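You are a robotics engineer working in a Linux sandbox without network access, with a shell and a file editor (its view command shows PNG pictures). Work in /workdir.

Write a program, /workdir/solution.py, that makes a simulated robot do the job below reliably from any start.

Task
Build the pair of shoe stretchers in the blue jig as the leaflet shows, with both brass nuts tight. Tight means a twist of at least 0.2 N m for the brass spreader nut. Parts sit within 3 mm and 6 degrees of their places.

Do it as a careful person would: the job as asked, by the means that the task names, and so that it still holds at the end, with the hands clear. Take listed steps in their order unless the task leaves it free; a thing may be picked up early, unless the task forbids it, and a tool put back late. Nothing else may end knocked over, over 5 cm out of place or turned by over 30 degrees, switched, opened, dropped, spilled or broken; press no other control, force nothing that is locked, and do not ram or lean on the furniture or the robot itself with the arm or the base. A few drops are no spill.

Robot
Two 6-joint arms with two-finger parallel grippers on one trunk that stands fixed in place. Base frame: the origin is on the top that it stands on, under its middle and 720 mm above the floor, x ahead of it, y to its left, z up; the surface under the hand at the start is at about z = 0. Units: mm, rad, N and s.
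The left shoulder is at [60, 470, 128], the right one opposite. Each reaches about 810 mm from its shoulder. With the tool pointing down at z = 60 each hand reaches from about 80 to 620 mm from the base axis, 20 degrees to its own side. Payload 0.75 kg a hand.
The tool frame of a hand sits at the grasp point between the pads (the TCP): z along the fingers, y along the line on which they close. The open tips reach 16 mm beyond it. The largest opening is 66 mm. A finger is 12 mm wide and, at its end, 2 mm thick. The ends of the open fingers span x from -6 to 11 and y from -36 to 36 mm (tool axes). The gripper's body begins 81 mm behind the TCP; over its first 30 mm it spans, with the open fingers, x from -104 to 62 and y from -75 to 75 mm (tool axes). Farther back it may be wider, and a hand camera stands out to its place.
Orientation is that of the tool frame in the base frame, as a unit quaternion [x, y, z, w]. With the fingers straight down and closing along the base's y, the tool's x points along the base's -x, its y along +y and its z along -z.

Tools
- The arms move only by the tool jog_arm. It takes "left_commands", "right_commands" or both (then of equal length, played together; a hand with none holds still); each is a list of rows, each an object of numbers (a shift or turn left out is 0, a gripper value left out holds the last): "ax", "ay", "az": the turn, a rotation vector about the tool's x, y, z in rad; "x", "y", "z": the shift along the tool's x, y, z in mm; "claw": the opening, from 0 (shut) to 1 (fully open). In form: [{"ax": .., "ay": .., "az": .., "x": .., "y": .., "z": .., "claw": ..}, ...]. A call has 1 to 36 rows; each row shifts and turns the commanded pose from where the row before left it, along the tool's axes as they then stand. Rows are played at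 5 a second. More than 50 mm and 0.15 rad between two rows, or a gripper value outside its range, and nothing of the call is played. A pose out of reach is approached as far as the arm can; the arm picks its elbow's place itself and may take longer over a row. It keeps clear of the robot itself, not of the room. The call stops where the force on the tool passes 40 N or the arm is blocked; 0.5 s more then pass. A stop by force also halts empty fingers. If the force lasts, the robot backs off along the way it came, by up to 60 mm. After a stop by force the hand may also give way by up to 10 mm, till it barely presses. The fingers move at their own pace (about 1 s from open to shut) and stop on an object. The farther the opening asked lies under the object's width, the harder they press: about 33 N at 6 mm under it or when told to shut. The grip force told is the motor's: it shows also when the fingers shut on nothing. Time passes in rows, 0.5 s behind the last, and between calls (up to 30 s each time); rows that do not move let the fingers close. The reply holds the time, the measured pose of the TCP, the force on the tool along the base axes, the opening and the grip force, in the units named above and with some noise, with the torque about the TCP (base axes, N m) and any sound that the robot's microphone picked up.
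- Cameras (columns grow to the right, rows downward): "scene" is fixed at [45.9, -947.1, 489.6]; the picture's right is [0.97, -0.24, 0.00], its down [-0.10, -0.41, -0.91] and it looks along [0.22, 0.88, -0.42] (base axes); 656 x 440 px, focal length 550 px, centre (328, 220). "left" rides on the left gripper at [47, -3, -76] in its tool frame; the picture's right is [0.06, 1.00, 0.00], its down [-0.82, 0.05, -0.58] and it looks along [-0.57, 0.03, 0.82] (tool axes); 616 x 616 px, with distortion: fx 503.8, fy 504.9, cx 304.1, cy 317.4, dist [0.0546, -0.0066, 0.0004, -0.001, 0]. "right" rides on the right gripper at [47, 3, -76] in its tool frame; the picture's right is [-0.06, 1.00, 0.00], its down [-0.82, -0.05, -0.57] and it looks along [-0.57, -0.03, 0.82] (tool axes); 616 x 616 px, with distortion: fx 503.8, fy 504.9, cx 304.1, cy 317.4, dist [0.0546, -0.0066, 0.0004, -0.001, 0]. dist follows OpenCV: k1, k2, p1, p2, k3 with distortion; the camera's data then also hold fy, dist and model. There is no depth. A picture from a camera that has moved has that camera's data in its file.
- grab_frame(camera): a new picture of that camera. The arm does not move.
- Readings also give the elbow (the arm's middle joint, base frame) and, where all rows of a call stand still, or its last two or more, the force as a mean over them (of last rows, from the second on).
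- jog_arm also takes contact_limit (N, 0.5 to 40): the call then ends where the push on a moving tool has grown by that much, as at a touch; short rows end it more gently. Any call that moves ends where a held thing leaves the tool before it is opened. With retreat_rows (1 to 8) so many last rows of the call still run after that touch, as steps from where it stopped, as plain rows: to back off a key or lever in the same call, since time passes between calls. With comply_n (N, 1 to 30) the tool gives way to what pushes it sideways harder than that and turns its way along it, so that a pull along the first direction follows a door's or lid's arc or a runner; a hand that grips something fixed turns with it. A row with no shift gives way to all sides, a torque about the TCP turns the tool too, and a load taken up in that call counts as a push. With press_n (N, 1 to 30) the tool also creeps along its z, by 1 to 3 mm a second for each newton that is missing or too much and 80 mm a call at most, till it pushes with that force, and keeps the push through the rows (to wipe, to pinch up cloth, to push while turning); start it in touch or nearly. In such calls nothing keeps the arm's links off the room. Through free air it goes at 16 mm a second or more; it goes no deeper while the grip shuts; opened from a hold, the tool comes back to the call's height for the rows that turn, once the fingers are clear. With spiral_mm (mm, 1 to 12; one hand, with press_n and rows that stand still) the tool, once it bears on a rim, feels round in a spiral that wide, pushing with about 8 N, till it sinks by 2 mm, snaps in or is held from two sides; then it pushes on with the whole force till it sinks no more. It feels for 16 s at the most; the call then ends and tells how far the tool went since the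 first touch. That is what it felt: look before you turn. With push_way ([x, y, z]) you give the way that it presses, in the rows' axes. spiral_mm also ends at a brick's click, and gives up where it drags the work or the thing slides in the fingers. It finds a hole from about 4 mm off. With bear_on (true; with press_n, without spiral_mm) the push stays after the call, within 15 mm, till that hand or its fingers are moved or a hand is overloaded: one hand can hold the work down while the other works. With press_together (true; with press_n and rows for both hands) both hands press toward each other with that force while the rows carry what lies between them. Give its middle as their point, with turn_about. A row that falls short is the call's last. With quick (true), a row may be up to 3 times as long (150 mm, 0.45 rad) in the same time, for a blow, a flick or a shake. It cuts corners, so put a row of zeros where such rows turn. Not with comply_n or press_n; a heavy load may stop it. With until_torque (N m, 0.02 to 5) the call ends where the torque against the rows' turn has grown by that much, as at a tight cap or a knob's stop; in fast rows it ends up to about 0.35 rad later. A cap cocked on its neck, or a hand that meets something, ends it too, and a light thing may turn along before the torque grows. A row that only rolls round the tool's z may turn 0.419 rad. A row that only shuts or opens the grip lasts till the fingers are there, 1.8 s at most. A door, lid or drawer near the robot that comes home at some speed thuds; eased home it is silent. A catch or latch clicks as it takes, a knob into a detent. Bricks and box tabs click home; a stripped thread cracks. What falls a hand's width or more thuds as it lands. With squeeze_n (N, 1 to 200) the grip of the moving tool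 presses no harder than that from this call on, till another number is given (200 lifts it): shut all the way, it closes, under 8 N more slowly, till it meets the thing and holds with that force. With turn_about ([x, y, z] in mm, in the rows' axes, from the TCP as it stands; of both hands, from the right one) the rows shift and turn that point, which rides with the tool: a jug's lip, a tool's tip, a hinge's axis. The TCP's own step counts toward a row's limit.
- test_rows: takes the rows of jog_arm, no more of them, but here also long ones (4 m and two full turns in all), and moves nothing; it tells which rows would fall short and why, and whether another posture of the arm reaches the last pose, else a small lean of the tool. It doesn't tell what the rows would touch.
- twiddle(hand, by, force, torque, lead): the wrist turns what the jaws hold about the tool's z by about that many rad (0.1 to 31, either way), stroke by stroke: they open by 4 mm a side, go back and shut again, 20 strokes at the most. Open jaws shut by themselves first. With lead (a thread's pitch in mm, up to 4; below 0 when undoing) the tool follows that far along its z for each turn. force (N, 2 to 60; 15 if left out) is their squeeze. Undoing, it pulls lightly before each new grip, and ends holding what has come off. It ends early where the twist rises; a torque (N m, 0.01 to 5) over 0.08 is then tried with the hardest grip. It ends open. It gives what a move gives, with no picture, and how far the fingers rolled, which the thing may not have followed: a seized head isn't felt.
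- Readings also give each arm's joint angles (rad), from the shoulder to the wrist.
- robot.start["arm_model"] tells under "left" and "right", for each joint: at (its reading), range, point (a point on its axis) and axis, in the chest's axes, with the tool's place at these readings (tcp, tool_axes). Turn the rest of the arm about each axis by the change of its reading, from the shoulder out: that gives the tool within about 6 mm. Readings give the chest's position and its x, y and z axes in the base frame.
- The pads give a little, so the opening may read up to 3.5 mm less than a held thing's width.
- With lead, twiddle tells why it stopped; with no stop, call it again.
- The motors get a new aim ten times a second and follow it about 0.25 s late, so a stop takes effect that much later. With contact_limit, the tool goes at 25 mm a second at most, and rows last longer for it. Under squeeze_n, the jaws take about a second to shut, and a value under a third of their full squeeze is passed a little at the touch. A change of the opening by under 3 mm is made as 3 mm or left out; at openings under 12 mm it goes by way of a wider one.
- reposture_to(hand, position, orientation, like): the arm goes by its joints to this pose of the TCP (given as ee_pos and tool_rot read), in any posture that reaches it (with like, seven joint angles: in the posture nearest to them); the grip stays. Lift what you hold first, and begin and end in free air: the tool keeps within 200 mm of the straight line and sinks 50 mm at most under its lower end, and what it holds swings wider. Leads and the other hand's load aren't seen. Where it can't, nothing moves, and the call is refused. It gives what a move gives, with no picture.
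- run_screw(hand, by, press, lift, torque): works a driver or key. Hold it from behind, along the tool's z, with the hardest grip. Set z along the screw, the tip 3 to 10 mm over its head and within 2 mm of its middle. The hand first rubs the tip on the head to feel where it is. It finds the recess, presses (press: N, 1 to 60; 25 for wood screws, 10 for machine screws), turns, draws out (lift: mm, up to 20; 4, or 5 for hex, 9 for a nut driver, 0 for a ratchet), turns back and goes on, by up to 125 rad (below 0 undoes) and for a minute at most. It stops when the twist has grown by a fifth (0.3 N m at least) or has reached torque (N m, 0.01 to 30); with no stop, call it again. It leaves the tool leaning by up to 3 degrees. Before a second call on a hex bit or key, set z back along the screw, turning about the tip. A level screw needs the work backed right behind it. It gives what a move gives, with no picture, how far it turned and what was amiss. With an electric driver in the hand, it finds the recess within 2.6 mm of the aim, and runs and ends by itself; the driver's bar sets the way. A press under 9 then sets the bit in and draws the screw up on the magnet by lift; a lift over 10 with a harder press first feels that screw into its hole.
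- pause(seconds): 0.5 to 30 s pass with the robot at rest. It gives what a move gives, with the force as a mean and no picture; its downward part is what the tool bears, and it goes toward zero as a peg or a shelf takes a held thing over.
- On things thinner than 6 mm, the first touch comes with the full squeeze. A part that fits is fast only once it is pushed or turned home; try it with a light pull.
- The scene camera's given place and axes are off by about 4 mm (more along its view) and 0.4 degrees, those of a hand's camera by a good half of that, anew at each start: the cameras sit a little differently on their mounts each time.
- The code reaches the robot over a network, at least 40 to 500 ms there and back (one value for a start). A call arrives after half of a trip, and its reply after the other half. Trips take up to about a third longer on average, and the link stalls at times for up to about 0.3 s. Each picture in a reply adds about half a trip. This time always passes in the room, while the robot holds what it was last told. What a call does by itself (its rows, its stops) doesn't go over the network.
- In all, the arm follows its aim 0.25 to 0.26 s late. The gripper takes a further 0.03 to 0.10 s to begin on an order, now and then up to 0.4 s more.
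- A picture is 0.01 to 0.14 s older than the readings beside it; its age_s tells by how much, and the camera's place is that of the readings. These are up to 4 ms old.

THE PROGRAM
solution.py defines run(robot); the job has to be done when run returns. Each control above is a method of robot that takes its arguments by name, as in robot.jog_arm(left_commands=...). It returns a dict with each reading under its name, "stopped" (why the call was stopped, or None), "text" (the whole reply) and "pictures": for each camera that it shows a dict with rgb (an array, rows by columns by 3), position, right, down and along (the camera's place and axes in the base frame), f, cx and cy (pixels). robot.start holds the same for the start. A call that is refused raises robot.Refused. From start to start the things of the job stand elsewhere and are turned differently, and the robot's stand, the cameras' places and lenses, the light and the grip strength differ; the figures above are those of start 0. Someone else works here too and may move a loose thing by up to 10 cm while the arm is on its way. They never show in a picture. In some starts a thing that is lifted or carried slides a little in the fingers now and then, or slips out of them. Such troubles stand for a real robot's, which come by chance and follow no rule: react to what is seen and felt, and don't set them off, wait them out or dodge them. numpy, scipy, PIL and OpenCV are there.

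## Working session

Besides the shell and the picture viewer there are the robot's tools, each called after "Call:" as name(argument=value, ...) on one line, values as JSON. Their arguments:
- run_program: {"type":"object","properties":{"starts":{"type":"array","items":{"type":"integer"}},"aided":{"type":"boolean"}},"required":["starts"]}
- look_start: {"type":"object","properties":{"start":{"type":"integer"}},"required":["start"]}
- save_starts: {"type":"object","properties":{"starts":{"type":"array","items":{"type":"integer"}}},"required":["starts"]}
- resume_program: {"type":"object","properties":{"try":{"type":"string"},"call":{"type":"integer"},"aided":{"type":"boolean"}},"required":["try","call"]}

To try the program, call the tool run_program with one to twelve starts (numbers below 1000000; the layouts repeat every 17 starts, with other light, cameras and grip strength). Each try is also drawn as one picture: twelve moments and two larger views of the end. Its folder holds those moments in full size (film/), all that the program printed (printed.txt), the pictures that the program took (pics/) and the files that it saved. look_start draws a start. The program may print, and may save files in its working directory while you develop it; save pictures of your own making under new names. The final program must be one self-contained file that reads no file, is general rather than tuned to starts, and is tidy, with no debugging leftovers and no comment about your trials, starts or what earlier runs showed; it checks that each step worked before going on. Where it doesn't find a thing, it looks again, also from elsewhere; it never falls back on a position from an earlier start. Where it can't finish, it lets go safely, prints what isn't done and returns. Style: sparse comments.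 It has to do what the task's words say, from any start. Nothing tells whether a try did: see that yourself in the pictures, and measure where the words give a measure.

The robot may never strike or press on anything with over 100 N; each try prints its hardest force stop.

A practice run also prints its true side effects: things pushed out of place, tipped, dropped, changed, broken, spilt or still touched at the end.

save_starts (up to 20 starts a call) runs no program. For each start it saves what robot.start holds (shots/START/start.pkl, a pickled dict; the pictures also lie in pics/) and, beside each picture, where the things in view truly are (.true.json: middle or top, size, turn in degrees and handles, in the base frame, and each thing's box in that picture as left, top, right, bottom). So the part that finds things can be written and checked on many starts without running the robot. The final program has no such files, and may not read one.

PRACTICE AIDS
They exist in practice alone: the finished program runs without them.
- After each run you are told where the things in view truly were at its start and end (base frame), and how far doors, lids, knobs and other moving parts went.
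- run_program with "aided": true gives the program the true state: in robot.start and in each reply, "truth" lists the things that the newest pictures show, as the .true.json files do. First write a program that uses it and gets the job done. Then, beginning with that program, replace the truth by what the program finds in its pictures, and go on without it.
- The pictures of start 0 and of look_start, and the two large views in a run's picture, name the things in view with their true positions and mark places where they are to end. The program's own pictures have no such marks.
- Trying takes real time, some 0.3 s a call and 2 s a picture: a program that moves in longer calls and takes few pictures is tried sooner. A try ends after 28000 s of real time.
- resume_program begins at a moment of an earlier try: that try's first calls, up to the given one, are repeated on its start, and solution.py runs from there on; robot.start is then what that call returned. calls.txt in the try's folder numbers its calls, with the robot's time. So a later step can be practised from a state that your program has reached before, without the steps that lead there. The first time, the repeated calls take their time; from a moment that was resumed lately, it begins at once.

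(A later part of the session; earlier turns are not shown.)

View /workdir/my/scenes0.png

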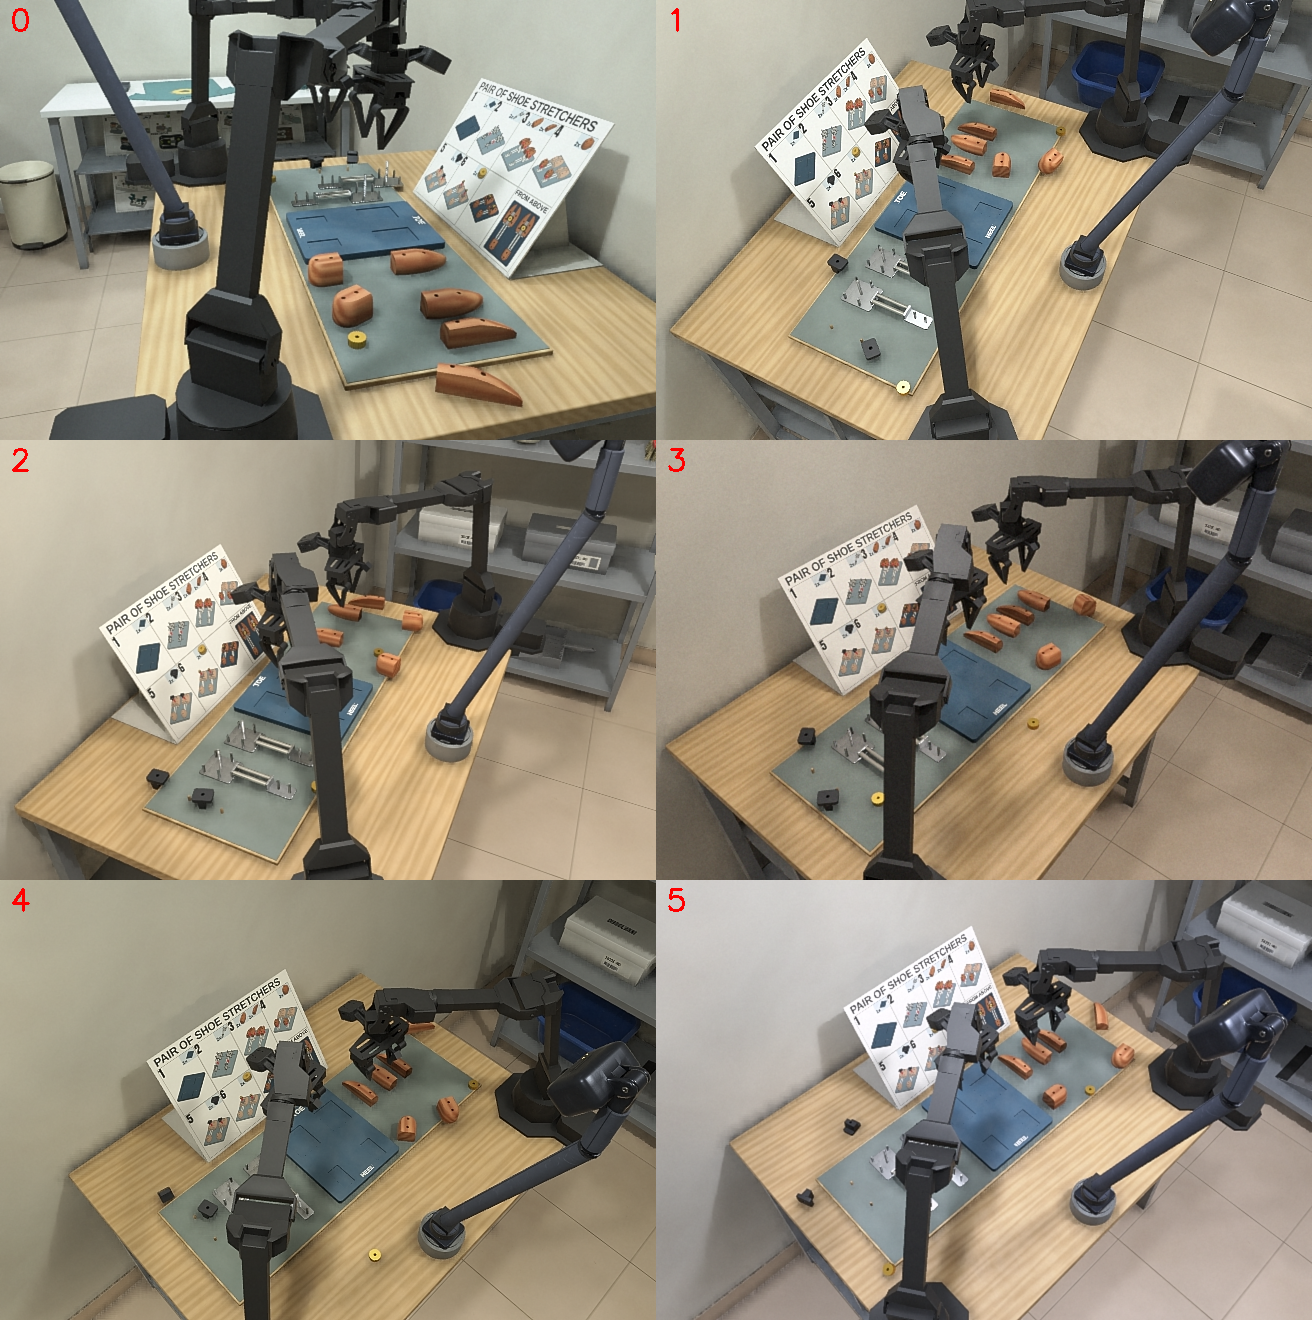

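View /workdir/my/scenes1.png

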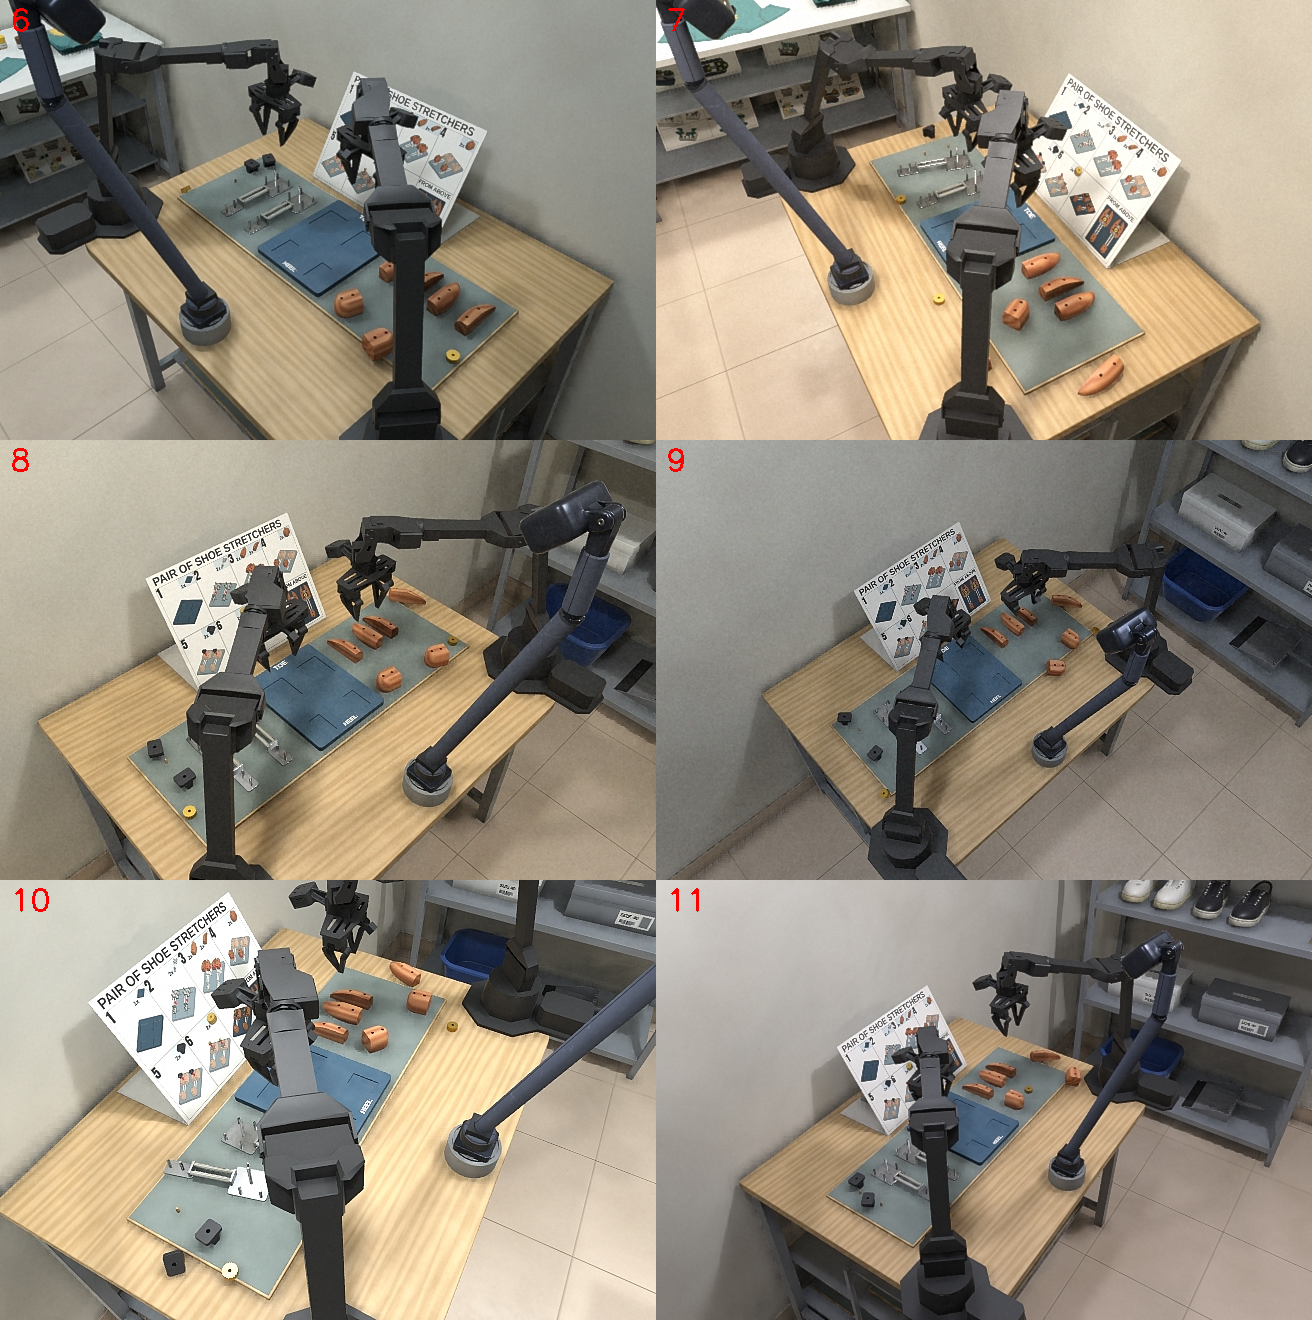

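View /workdir/my/scenes2.png

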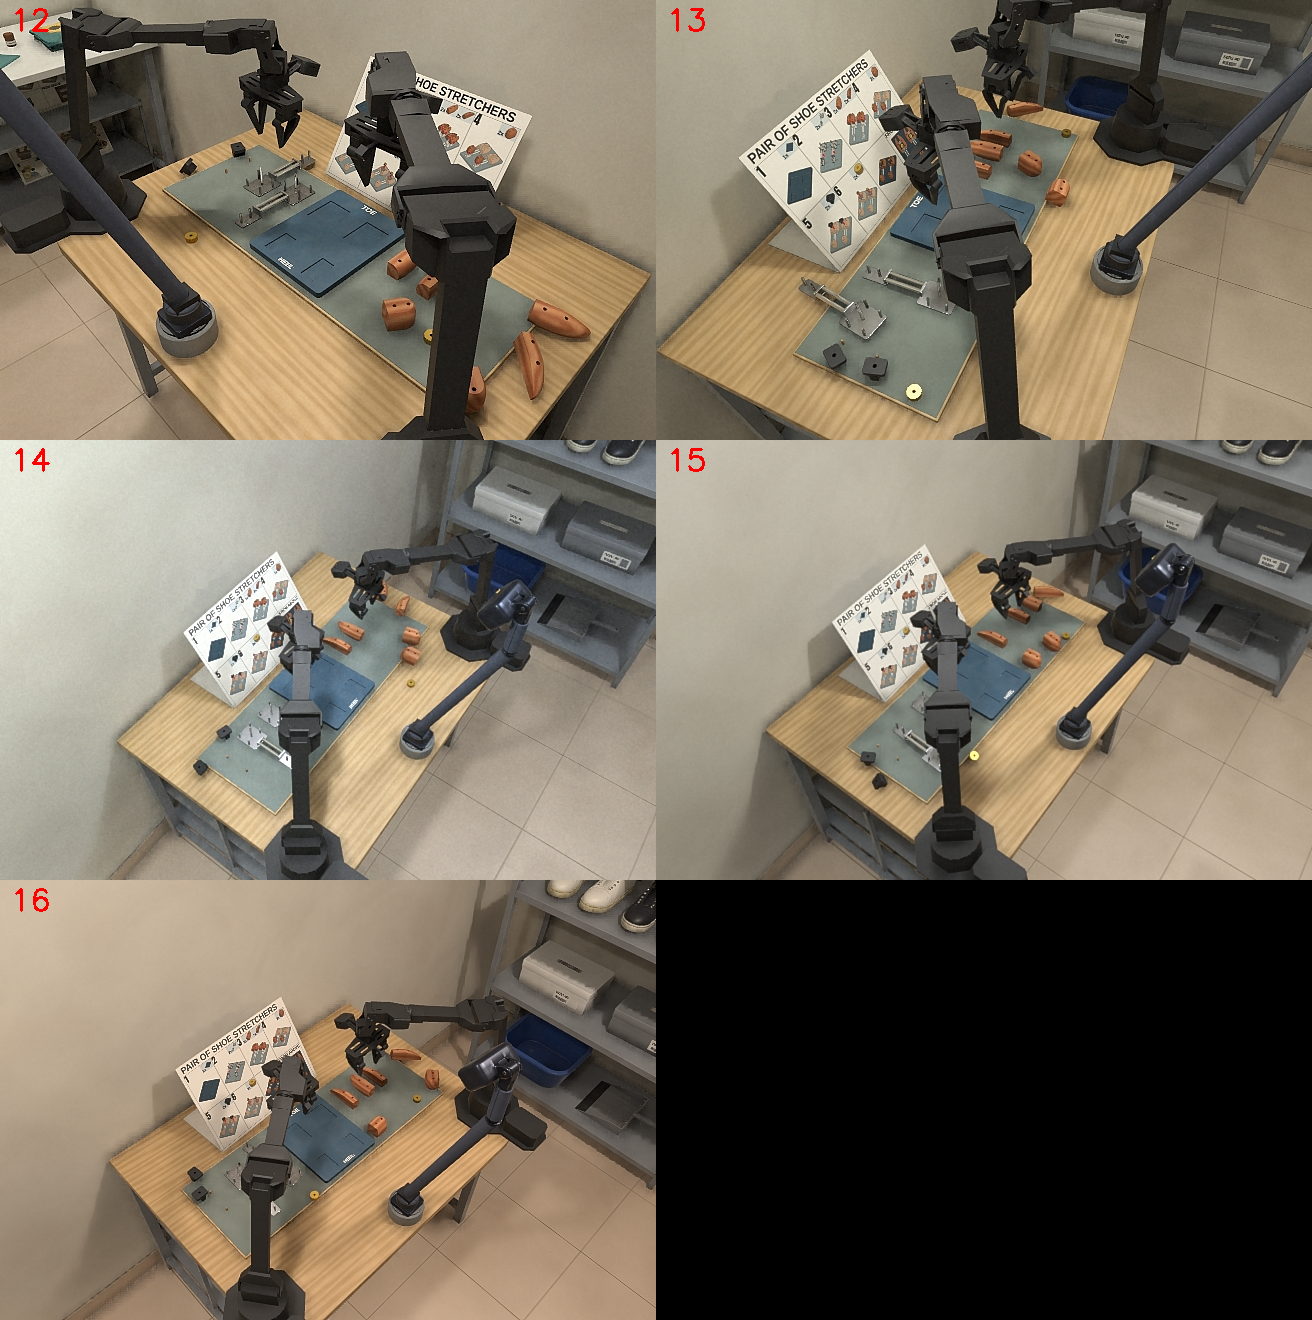

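```bash
cd /workdir; cat > solution.py <<'E'
import numpy as np, os, sys, pickle, time
from scipy.spatial.transform import Rotation as Rot

DOWN = np.array([[-1,0,0],[0,1,0],[0,0,-1.]])
def Rz(a): return Rot.from_euler('z',a,degrees=True).as_matrix()
def Ry(a): return Rot.from_euler('y',a,degrees=True).as_matrix()

class Arm:
    def __init__(s, robot, name):
        s.robot=robot; s.name=name; s.read(robot.start); s.cp=s.p.copy(); s.cR=s.R.copy()
    def read(s,r):
        s.r=r; s.p=np.array(r[s.name+'_ee_pos']); s.R=Rot.from_quat(r[s.name+'_tool_rot']).as_matrix()
    def go(s,p,R,claw=None,**kw):
        p=np.array(p,float)
        rv=Rot.from_matrix(s.cR.T@R).as_rotvec()
        n=int(max(1,np.ceil(np.linalg.norm(p-s.cp)/35),np.ceil(np.linalg.norm(rv)/0.14)))
        rows=[]; Rc=s.cR.copy()
        for i in range(n):
            d=Rc.T@(p-s.cp)/n
            row=dict(zip(['x','y','z','ax','ay','az'],map(float,[*d,*(rv/n)])))
            if claw is not None: row['claw']=claw
            rows.append(row); Rc=Rc@Rot.from_rotvec(rv/n).as_matrix()
        t=time.time()
        r=s.robot.jog_arm(**{s.name+'_commands':rows},**kw)
        s.read(r); s.cp=p; s.cR=R
        print('go',p,'->',s.p, np.round(np.degrees(Rot.from_matrix(s.R@R.T).as_rotvec()),2), r['stopped'], list(r.get('pictures',{}).keys()), round(time.time()-t,2), r['time'])
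        return r

def run(robot):
    print(os.getcwd(), os.listdir('.'), sys.version, os.path.exists('/workdir/my'), dir(robot))
    L=Arm(robot,'left'); R=Arm(robot,'right')
    r=L.go([300,250,200],DOWN)
    print(r['text']); print({k:v for k,v in r.items() if k not in('text','pictures')})
    g=robot.grab_frame(camera='left'); print(g['text'], g.keys())
    # camera looking forward at the leaflet
    F=Rz(180)@DOWN
    R.go([330,-60,260],Rz(60)@DOWN)
    R.go([330,-60,260],Rz(120)@DOWN)
    R.go([380,0,220],F)
    robot.grab_frame(camera='right')
    for y in (100,0,-110):
        for (x,z) in ((520,250),(470,150)):
            R.go([x,y,z],Ry(-15)@F)
            robot.grab_frame(camera='right')
E
```

```text
(no output)
```

Call:
run_program(starts=[0], aided=true)

```text
start 0: the program ran to its end; ended at 20 s after 18 calls; force stops 0; side effects: none; picture: runs/003_start0/film.png
truly, at the start (base frame, mm): stretcher spine middle [343.0, 175.0, 39.0], turned -90.0 degrees; cedar toe half middle [363.0, -459.0, 17.0], turned -119.0 degrees; cedar toe half middle [407.0, -166.0, 27.0], turned -90.0 degrees; cedar heel block middle [233.0, -163.0, 32.0], turned -89.0 degrees; spreader wedge middle [461.0, 449.0, 13.0], turned 66.0 degrees; stretcher spine middle [424.0, 259.0, 39.0], turned -93.0 degrees; cedar toe half middle [407.0, -368.0, 27.0], turned -90.0 degrees; cedar toe half middle [407.0, -301.0, 27.0], turned -90.0 degrees; cedar heel block middle [244.0, -281.0, 32.0], turned -65.0 degrees; spreader wedge middle [349.0, 413.0, 24.0], turned 116.0 degrees; brass spreader nut middle [237.0, -342.0, 17.0], turned 92.0 degrees; stretcher jig middle [348.0, 0.0, 18.0], turned -90.0 degrees; stretcher board middle [348.0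, 0.0, 11.0], turned -90.0 degrees; leaflet middle [636.0, -12.0, 133.0], turned -89.0 degrees
truly, at the end (base frame, mm): stretcher spine middle [343.0, 175.0, 39.0], turned -90.0 degrees; cedar toe half middle [363.0, -459.0, 17.0], turned -119.0 degrees; cedar toe half middle [407.0, -166.0, 27.0], turned -90.0 degrees; cedar heel block middle [233.0, -163.0, 32.0], turned -89.0 degrees; spreader wedge middle [461.0, 449.0, 13.0], turned 66.0 degrees; stretcher spine middle [424.0, 259.0, 39.0], turned -93.0 degrees; cedar toe half middle [407.0, -368.0, 27.0], turned -90.0 degrees; cedar toe half middle [407.0, -301.0, 27.0], turned -90.0 degrees; cedar heel block middle [244.0, -281.0, 32.0], turned -65.0 degrees; spreader wedge middle [349.0, 413.0, 24.0], turned 116.0 degrees; brass spreader nut middle [237.0, -342.0, 17.0], turned 92.0 degrees; stretcher jig middle [348.0, 0.0, 18.0], turned -90.0 degrees; stretcher board middle [348.0, 0.0, 11.0], turned -90.0 degrees; leaflet middle [636.0, -12.0, 133.0], turned -89.0 degrees
': [407.0, -166.0, 27.0], 'size': [33.0, 105.0, 33.0], 'yaw': -90.0, 'tilt': 0, 'foot_top_z': [11.0, 44.0]}, {'name': 'cedar heel block', 'centre': [233.0, -163.0, 32.0], 'size': [46.0, 55.0, 42.0], 'yaw': -89.0, 'tilt': 0, 'foot_top_z': [11.0, 53.0]}, {'name': 'spreader wedge', 'centre': [461.0, 449.0, 13.0], 'size': [40.0, 30.0, 27.0], 'yaw': 66.0, 'tilt': 53, 'foot_top_z': [-11.0, 37.0]}, {'name': 'stretcher spine', 'centre': [424.0, 259.0, 39.0], 'size': [60.0, 206.0, 57.0], 'yaw': -93.0, 'tilt': 0, 'foot_top_z': [11.0, 68.0]}, {'name': 'cedar toe half', 'centre': [407.0, -368.0, 27.0], 'size': [33.0, 105.0, 33.0], 'yaw': -90.0, 'tilt': 0, 'foot_top_z': [11.0, 44.0]}, {'name': 'cedar toe half', 'centre': [407.0, -301.0, 27.0],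 'size': [33.0, 105.0, 33.0], 'yaw': -90.0, 'tilt': 0, 'foot_top_z': [11.0, 44.0]}, {'name': 'cedar heel block', 'centre': [244.0, -281.0, 32.0], 'size': [46.0, 55.0, 42.0], 'yaw': -65.0, 'tilt': 0, 'foot_top_z': [11.0, 53.0]}, {'name': 'spreader wedge', 'centre': [349.0, 413.0, 24.0], 'size': [40.0, 30.0, 27.0], 'yaw': 116.0, 'tilt': 0, 'foot_top_z': [11.0, 38.0]}, {'name': 'brass spreader nut', 'centre': [237.0, -342.0, 17.0], 'size': [26.0, 25.0, 12.0], 'yaw': 92.0, 'tilt': 0, 'foot_top_z': [11.0, 23.0]}, {'name': 'stretcher jig', 'centre': [348.0, 0.0, 18.0], 'size': [210.0, 270.0, 14.0], 'yaw': -90.0, 'tilt': 0, 'foot_top_z': [11.0, 25.0]}, {'name': 'stretcher board', 'centre': [348.0, 0.0, 11.0], 'size': [840.0, 300.0, 22.0], 'yaw': -90.0, 'tilt': 0, 'foot_top_z': [0.0, 23.0]}, {'name': 'leaflet', 'centre': [636.0, -12.0, 133.0], 'size': [420.0, 193.0, 265.0], 'yaw': -89.0, 'tilt': 0, 'foot_top_z': [0.0, 265.0]}]}
taken dict_keys(['stopped', 'text', 'taken', 'truth', 'pictures'])
go [330. -60. 260.] -> [332.  -63.  261.8] [-0.21  0.14 -0.92] None [] 2.72 4.0
go [330. -60. 260.] -> [332.2 -60.3 261.4] [ 0.14 -0.21 -0.51] None [] 2.6 6.5
go [380.   0. 220.] -> [344.3 -42.3 248.5] [ -0.12   0.   -41.47] None [] 2.23 7.8
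go [520. 100. 250.] -> [344.8 -41.6 248.7] [  5.51  14.23 -40.96] None [] 1.3 9.2
go [470. 100. 150.] -> [294.5   4.  159.4] [  4.93  14.23 -41.04] None [] 1.82 11.1
go [520.   0. 250.] -> [ 281.9 -115.6  242.8] [  5.29  14.23 -41.1 ] None [] 2.12 13.2
go [470.   0. 150.] -> [227.4 -71.6 167.7] [  6.21  13.99 -40.87] None [] 1.51 15.1
go [ 520. -110.  250.] -> [ 208.1 -199.1  247.1] [  5.74  13.99 -40.93] None [] 1.87 17.2
go [ 470. -110.  150.] -> [ 156.5 -153.7  168.9] [  6.22  13.99 -40.97] None [] 1.78 19.2
```

```bash
cd /workdir; ls -R runs/003_start0; cut -c1-900 runs/003_start0/printed.txt | head -40; cat runs/003_start0/calls.txt | cut -c1-300
```

```text
runs/003_start0:
calls.txt
film
film.png
pics
printed.txt
solution.py

runs/003_start0/film:
00_0s.png
01_0s.png
02_6s.png
03_6s.png
04_6s.png
05_13s.png
06_13s.png
07_19s.png
08_19s.png
09_19s.png
10_20s.png
11_20s.png

runs/003_start0/pics:
000_left.json
000_left.png
000_right.json
000_right.png
000_scene.json
000_scene.png
002_left.json
002_left.png
007_right.json
007_right.png
009_right.json
009_right.png
011_right.json
011_right.png
014_right.json
014_right.png
016_right.json
016_right.png
018_right.json
018_right.png
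021_right.json
021_right.png
/workdir/runs/003_start0 ['.link', 'solution.py', 'printed.txt', 'pics'] 3.13.15 (main, Aug  5 2026, 12:25:43) [GCC 15.3.0] True ['Refused', '__class__', '__delattr__', '__dict__', '__dir__', '__doc__', '__eq__', '__firstlineno__', '__format__', '__ge__', '__getattr__', '__getattribute__', '__getstate__', '__gt__', '__hash__', '__init__', '__init_subclass__', '__le__', '__lt__', '__module__', '__ne__', '__new__', '__reduce__', '__reduce_ex__', '__repr__', '__setattr__', '__sizeof__', '__static_attributes__', '__str__', '__subclasshook__', '__weakref__', '_answer', '_n', 'start']
go [300. 250. 200.] -> [301.3 249.3 200.1] [-0.23  0.11  0.23] None [] 1.41 1.3
time: 1.3
left_ee_pos: [301.3, 249.3, 200.1]
left_tool_rot: [-0.002, 1.0, -0.002, -0.001]
left_ft_force: [5.3, -5.7, 2.6]
left_moment: [0.07, -0.01, 0.08]
left_gripper_width: 66.0
left_grasp_force: 0.1
left_joint angles: [0.738, -0.103, 0.0, 1.784, 0.005, 1.459, 0.74]
left_elbow: [81.0, 451.1, 433.1]
right_ee_pos: [330.8, -120.7, 245.8]
right_tool_rot: [-0.003, 1.0, -0.008, -0.005]
right_ft_force: [-1.2, -0.3, -0.4]
right_moment: [0.07, 0.01, -0.01]
right_gripper_width: 66.0
right_grasp_force: 0.1
right_joint angles: [0.911, 0.318, 0.0, 1.084, 0.0, 1.761, 0.906]
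right_elbow: [151.9, -351.1, 394.0]
left joints allow a turn about the tool's z of: [3.665, -2.269]
chest position: [0.0, -0.2, 128.0]
chest axes: [[1.0, 0.0, 0.0], [0.0, 1.0, 0.0], [0.0, 0.0, 1.0]]
{'stopped': None, 'time': 1.3, 'left_ee_pos': [301.3, 249.3, 200.1], 'left_tool_rot': [-0.002, 1.0, -0.002, -0.001], 'left_ft_force': [5.3, -5.7, 2.6], 'left_moment': [0.07, -0.01, 0.08], 'left_gripper_width': 66.0, 'left_grasp_force': 0.1, 'left_joint angles': [0.738, -0.103, 0.0, 1.784, 0.005, 1.459, 0.74], 'left_elbow': [81.0, 451.1, 433.1], 'right_ee_pos': [330.8, -120.7, 245.8], 'right_tool_rot': [-0.003, 1.0, -0.008, -0.005], 'right_ft_force': [-1.2, -0.3, -0.4], 'right_moment': [0.07, 0.01, -0.01], 'right_gripper_width': 66.0, 'right_grasp_force': 0.1, 'right_joint angles': [0.911, 0.318, 0.0, 1.084, 0.0, 1.761, 0.906], 'right_elbow': [151.9, -351.1, 394.0], "left joints allow a turn about the tool's z of": [3.665, -2.269], 'chest position': [0.0, -0.2, 128.0], 'chest axes': [[1.0, 0.0, 0.0], [0.0, 1.0, 0.0], [0.0, 0.0, 1.0]], 'truth': [{'name': 'stretcher spine', 'centre': [343.0
taken dict_keys(['stopped', 'text', 'taken', 'truth', 'pictures'])
go [330. -60. 260.] -> [332.  -63.  261.8] [-0.21  0.14 -0.92] None [] 2.72 4.0
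go [330. -60. 260.] -> [332.2 -60.3 261.4] [ 0.14 -0.21 -0.51] None [] 2.6 6.5
go [380.   0. 220.] -> [344.3 -42.3 248.5] [ -0.12   0.   -41.47] None [] 2.23 7.8
go [520. 100. 250.] -> [344.8 -41.6 248.7] [  5.51  14.23 -40.96] None [] 1.3 9.2
go [470. 100. 150.] -> [294.5   4.  159.4] [  4.93  14.23 -41.04] None [] 1.82 11.1
go [520.   0. 250.] -> [ 281.9 -115.6  242.8] [  5.29  14.23 -41.1 ] None [] 2.12 13.2
go [470.   0. 150.] -> [227.4 -71.6 167.7] [  6.21  13.99 -40.87] None [] 1.51 15.1
go [ 520. -110.  250.] -> [ 208.1 -199.1  247.1] [  5.74  13.99 -40.93] None [] 1.87 17.2
go [ 470. -110.  150.] -> [ 156.5 -153.7  168.9] [  6.22  13.99 -40.97] None [] 1.78 19.2
1 1.3 s jog_arm
2 1.5 s grab_frame
3 4.0 s jog_arm
4 6.5 s jog_arm
5 7.8 s jog_arm
6 8.1 s grab_frame
7 9.2 s jog_arm
8 9.4 s grab_frame
9 11.1 s jog_arm
10 11.3 s grab_frame
11 13.2 s jog_arm
12 13.4 s grab_frame
13 15.1 s jog_arm
14 15.4 s grab_frame
15 17.2 s jog_arm
16 17.5 s grab_frame
17 19.2 s jog_arm
18 19.4 s grab_frame
```

View /workdir/runs/003_start0/film.png

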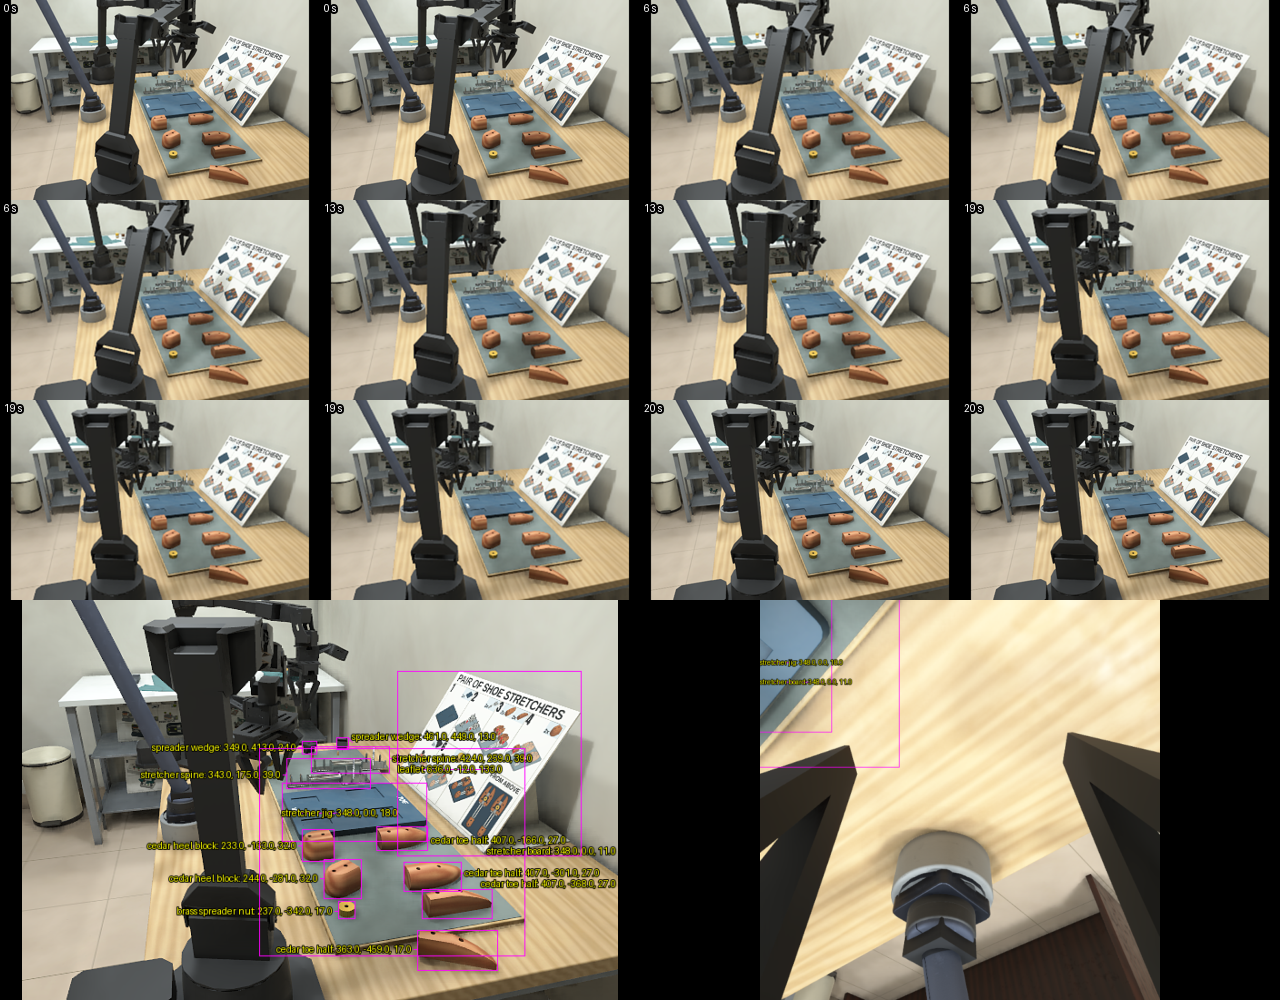

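```bash
cd /workdir; cat > my/xlib.py <<'E'
import numpy as np, os, sys, pickle, time
from scipy.spatial.transform import Rotation as Rot
np.set_printoptions(precision=2,suppress=True,linewidth=160)
DOWN = np.array([[-1,0,0],[0,1,0],[0,0,-1.]])
def Rz(a): return Rot.from_euler('z',a,degrees=True).as_matrix()
def Ry(a): return Rot.from_euler('y',a,degrees=True).as_matrix()
def Rx(a): return Rot.from_euler('x',a,degrees=True).as_matrix()
LOG=[]
class Arm:
    def __init__(s, robot, name):
        s.robot=robot; s.name=name; s.read(robot.start); s.cp=s.p.copy(); s.cR=s.R.copy(); s.yaw=0
    def read(s,r):
        s.r=r; s.p=np.array(r[s.name+'_ee_pos']); s.R=Rot.from_quat(r[s.name+'_tool_rot']).as_matrix(); s.q=np.array(r[s.name+'_joint angles'])
    def go(s,p,R,claw=None,step=45,**kw):
        p=np.array(p,float)
        rv=Rot.from_matrix(s.cR.T@R).as_rotvec()
        n=int(max(1,np.ceil(np.linalg.norm(p-s.cp)/step),np.ceil(np.linalg.norm(rv)/0.14)))
        rows=[]; Rc=s.cR.copy()
        for i in range(n):
            d=Rc.T@(p-s.cp)/n
            row=dict(zip(['x','y','z','ax','ay','az'],map(float,[*d,*(rv/n)])))
            if claw is not None: row['claw']=claw
            rows.append(row); Rc=Rc@Rot.from_rotvec(rv/n).as_matrix()
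        t=time.time()
        r=s.robot.jog_arm(**{s.name+'_commands':rows},**kw)
        s.read(r); s.cp=p; s.cR=R
        e=np.degrees(Rot.from_matrix(s.R@R.T).as_rotvec())
        print(s.name,'go',p,'err',s.p-p, e, r['stopped'], 'F',r[s.name+'_ft_force'],'w',r[s.name+'_gripper_width'], round(time.time()-t,2), r['time'])
        if np.linalg.norm(s.p-p)>15 or np.linalg.norm(e)>4 or r['stopped']:
            print(r['text']); s.cp=s.p.copy(); s.cR=s.R.copy()
        return r
    def shot(s,tag=''):
        t=time.time()
        g=s.robot.grab_frame(camera=s.name)
        pic=g['pictures'][s.name]
        LOG.append(dict(tag=tag,hand=s.name,pic=pic,p=s.p.copy(),R=s.R.copy(),q=s.q.copy(),cp=s.cp.copy(),cR=s.cR.copy(),truth=g.get('truth'),w=s.r[s.name+'_gripper_width']))
        print('shot',len(LOG)-1,tag,round(time.time()-t,2))
        return pic
    def view(s,target,dist,yaw=0,elev=55,tag=''):
        # camera looks at target from dist, heading yaw, looking down by elev degrees
        R=Rz(yaw)@Ry(elev-55)@DOWN
        cam=np.array([47,-3 if s.name=='left' else 3,-76.]); along=np.array([-0.57,0.03 if s.name=='left' else -0.03,0.82])
        p=np.array(target)-R@(cam+along*dist)
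        s.go(p,R); return s.shot(tag)
def dump(): pickle.dump(LOG,open('log.pkl','wb'))
E
cat > solution.py <<'E'
import sys; sys.path.insert(0,'/workdir/my')
from xlib import *
def run(robot):
    L=Arm(robot,'left'); R=Arm(robot,'right')
    L.go([300,280,220],DOWN)
    R.view([636,-12,133],360,0,40,'leaf')
    for y in (150,50,-60,-160):
        for (x,z) in ((660,180),(590,70)):
            R.view([x,y,z],175,0,38,'leaf')
    R.go([300,-200,200],DOWN)
    R.view([348,0,25],330,0,85,'jig')
    R.view([407,-166,30],150,0,85,'toe')
    R.view([407,-301,30],150,0,85,'toe')
    R.view([233,-163,40],150,0,85,'heel')
    R.view([237,-342,20],130,0,85,'nut')
    R.go([300,-250,200],DOWN)
    L.view([343,175,20],260,0,85,'spine')
    L.view([410,175,20],150,0,85,'spine')
    L.view([280,175,20],150,0,85,'spine')
    L.view([349,413,24],130,0,85,'wedge')
    L.view([461,449,13],130,0,85,'wedge')
    dump()
E
```

```text
(no output)
```

Call:
run_program(starts=[0])

```text
start 0: the program ran to its end; ended at 39 s after 41 calls; force stops 0; side effects: none; picture: runs/004_start0/film.png
truly, at the start (base frame, mm): stretcher spine middle [343.0, 175.0, 39.0], turned -90.0 degrees; cedar toe half middle [363.0, -459.0, 17.0], turned -119.0 degrees; cedar toe half middle [407.0, -166.0, 27.0], turned -90.0 degrees; cedar heel block middle [233.0, -163.0, 32.0], turned -89.0 degrees; spreader wedge middle [461.0, 449.0, 13.0], turned 66.0 degrees; stretcher spine middle [424.0, 259.0, 39.0], turned -93.0 degrees; cedar toe half middle [407.0, -368.0, 27.0], turned -90.0 degrees; cedar toe half middle [407.0, -301.0, 27.0], turned -90.0 degrees; cedar heel block middle [244.0, -281.0, 32.0], turned -65.0 degrees; spreader wedge middle [349.0, 413.0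, 24.0], turned 116.0 degrees; brass spreader nut middle [237.0, -342.0, 17.0], turned 92.0 degrees; stretcher jig middle [348.0, 0.0, 18.0], turned -90.0 degrees; stretcher board middle [348.0, 0.0, 11.0], turned -90.0 degrees; leaflet middle [636.0, -12.0, 133.0], turned -89.0 degrees
truly, at the end (base frame, mm): stretcher spine middle [343.0, 175.0, 39.0], turned -90.0 degrees; cedar toe half middle [363.0, -459.0, 17.0], turned -119.0 degrees; cedar toe half middle [407.0, -166.0, 27.0], turned -90.0 degrees; cedar heel block middle [233.0, -163.0, 32.0], turned -89.0 degrees; spreader wedge middle [461.0, 449.0, 13.0], turned 66.0 degrees; stretcher spine middle [424.0, 259.0, 39.0], turned -93.0 degrees; cedar toe half middle [407.0, -368.0, 27.0], turned -90.0 degrees; cedar toe half middle [407.0, -301.0, 27.0], turned -90.0 degrees; cedar heel block middle [244.0, -281.0, 32.0], turned -65.0 degrees; spreader wedge middle [349.0, 413.0, 24.0], turned 116.0 degrees; brass spreader nut middle [217.0, 337.0, 17.0], turned 31.0 degrees; brass spreader nut middle [237.0, -342.0, 17.0], turned 92.0 degrees; stretcher jig middle [348.0, 0.0, 18.0], turned -90.0 degrees; stretcher board middle [348.0, 0.0, 11.0], turned -90.0 degrees; leaflet middle [636.0, -12.0, 133.0], turned -89.0 degrees
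.47
right go [ 300. -200.  200.] err [ 3.8 -1.4 -2.9] [-0.34 -0.57  0.46] None F [5.9, 6.0, 2.6] w 66.0 1.96 17.2
right go [323.1    6.9  264.08] err [ -5.4  -70.5  -20.78] [ -0.02 -10.3    0.36] None F [-9.7, -12.5, -5.9] w 66.0 2.33 19.0
time: 19.0
left_ee_pos: [299.7, 281.4, 219.4]
left_tool_rot: [0.0, 1.0, -0.002, -0.003]
left_ft_force: [2.0, -2.8, 0.9]
left_moment: [0.05, 0.03, 0.08]
left_gripper_width: 66.0
left_grasp_force: 0.0
left_joint angles: [0.663, -0.176, 0.0, 1.798, 0.005, 1.524, 0.661]
left_elbow: [64.9, 465.9, 433.9]
right_ee_pos: [317.7, -63.6, 243.3]
right_tool_rot: [-0.003, 0.985, -0.001, -0.171]
right_ft_force: [-9.7, -12.5, -5.9]
right_moment: [0.03, -0.04, 0.03]
right_gripper_width: 66.0
right_grasp_force: 0.2
right_joint angles: [0.897, 0.747, 0.0, 0.4, 0.328, 2.192, 1.056]
right_elbow: [214.1, -276.9, 308.0]
right hand out of reach, approached as far as the arm can: row 4 (row 4: joint 5 at its end (1 is at the shoulder); short by 27.0 mm and 0.07 rad)
right joints allow a turn about the tool's z of: [1.92, -4.014]
chest position: [0.0, -0.2, 128.0]
chest axes: [[1.0, 0.0, 0.0], [0.0, 1.0, 0.0], [0.0, 0.0, 1.0]]
shot 9 jig 1.67
right go [ 397.16 -164.5    89.95] err [-2.16  5.4   3.05] [ 0.5  -0.45  0.1 ] None F [1.5, 1.2, 2.7] w 66.0 1.96 21.1
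shot 10 toe 1.39
right go [ 397.16 -299.5    89.95] err [-5.26  6.7  -6.55] [0.25 0.85 0.05] None F [11.9, 4.8, -1.0] w 66.0 1.58 22.8
shot 11 toe 1.93
right go [ 223.16 -161.5    99.95] err [-0.16  3.4  -6.25] [-0.29  0.02  0.67] None F [6.3, 7.4, -1.7] w 66.0 2.0 25.1
shot 12 heel 1.33
right go [ 228.83 -341.1    60.05] err [-1.03  6.8  -2.65] [0.53 0.13 0.21] None F [6.2, 5.7, -2.4] w 66.0 1.97 27.2
shot 13 nut 1.33
right go [ 300. -250.  200.] err [-6.9 -0.5 -4. ] [0.   0.69 0.11] None F [-3.1, -3.6, -3.9] w 66.0 1.79 29.3
left go [323.96 170.2  189.42] err [1.24 6.1  0.98] [-0.14 -0.45 -0.08] None F [-7.5, 7.0, -3.1] w 66.0 2.12 30.9
shot 14 spine 1.74
left go [400.16 173.5   79.95] err [-4.16 -0.6   1.65] [-0.14  0.27 -0.08] None F [-10.2, 7.1, -0.4] w 66.0 1.47 32.6
shot 15 spine 1.71
left go [270.16 173.5   79.95] err [ 1.84  1.6  -4.05] [-0.01  0.13 -0.47] None F [6.8, -6.2, -1.7] w 66.0 1.47 34.3
shot 16 spine 1.65
left go [340.83 412.1   64.05] err [-1.13 -3.7  -2.35] [-0.92 -0.09  0.13] None F [-7.4, 1.3, 0.1] w 66.0 2.35 36.6
shot 17 wedge 2.59
left go [452.83 448.1   53.05] err [-3.13 -6.1  -1.75] [-1.09  0.27 -0.07] None F [-9.5, -0.1, 0.5] w 66.0 1.53 38.4
shot 18 wedge 1.68
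```

```bash
cd /workdir; cat > my/mont.py <<'E'
import sys,pickle,numpy as np,cv2
run=sys.argv[1]; out=sys.argv[2]; idx=[int(a) for a in sys.argv[3].split(',')]
cols=int(sys.argv[4]) if len(sys.argv)>4 else 2
sc=float(sys.argv[5]) if len(sys.argv)>5 else 1
L=pickle.load(open(f'/workdir/runs/{run}/log.pkl','rb'))
ims=[]
for i in idx:
    im=np.ascontiguousarray(L[i]['pic']['rgb'][::-1,::-1,::-1]); im=cv2.resize(im,None,fx=sc,fy=sc,interpolation=cv2.INTER_CUBIC if sc>1 else cv2.INTER_AREA)
    cv2.putText(im,f"{i} {L[i]['tag']}",(5,20),0,0.6,(0,0,255),2); ims.append(im)
while len(ims)%cols: ims.append(np.zeros_like(ims[0]))
cv2.imwrite(out,np.vstack([np.hstack(ims[i:i+cols]) for i in range(0,len(ims),cols)]))
E
python3 my/mont.py 004_start0 my/a.png 1,3,5,7,2,4,6,8 4 0.75; python3 my/mont.py 004_start0 my/b.png 10,11,12,13,14,15,16,17,18 3 0.85;  python3 my/mont.py 004_start0 my/c.png 0 1 1.6
```

```text
(no output)
```

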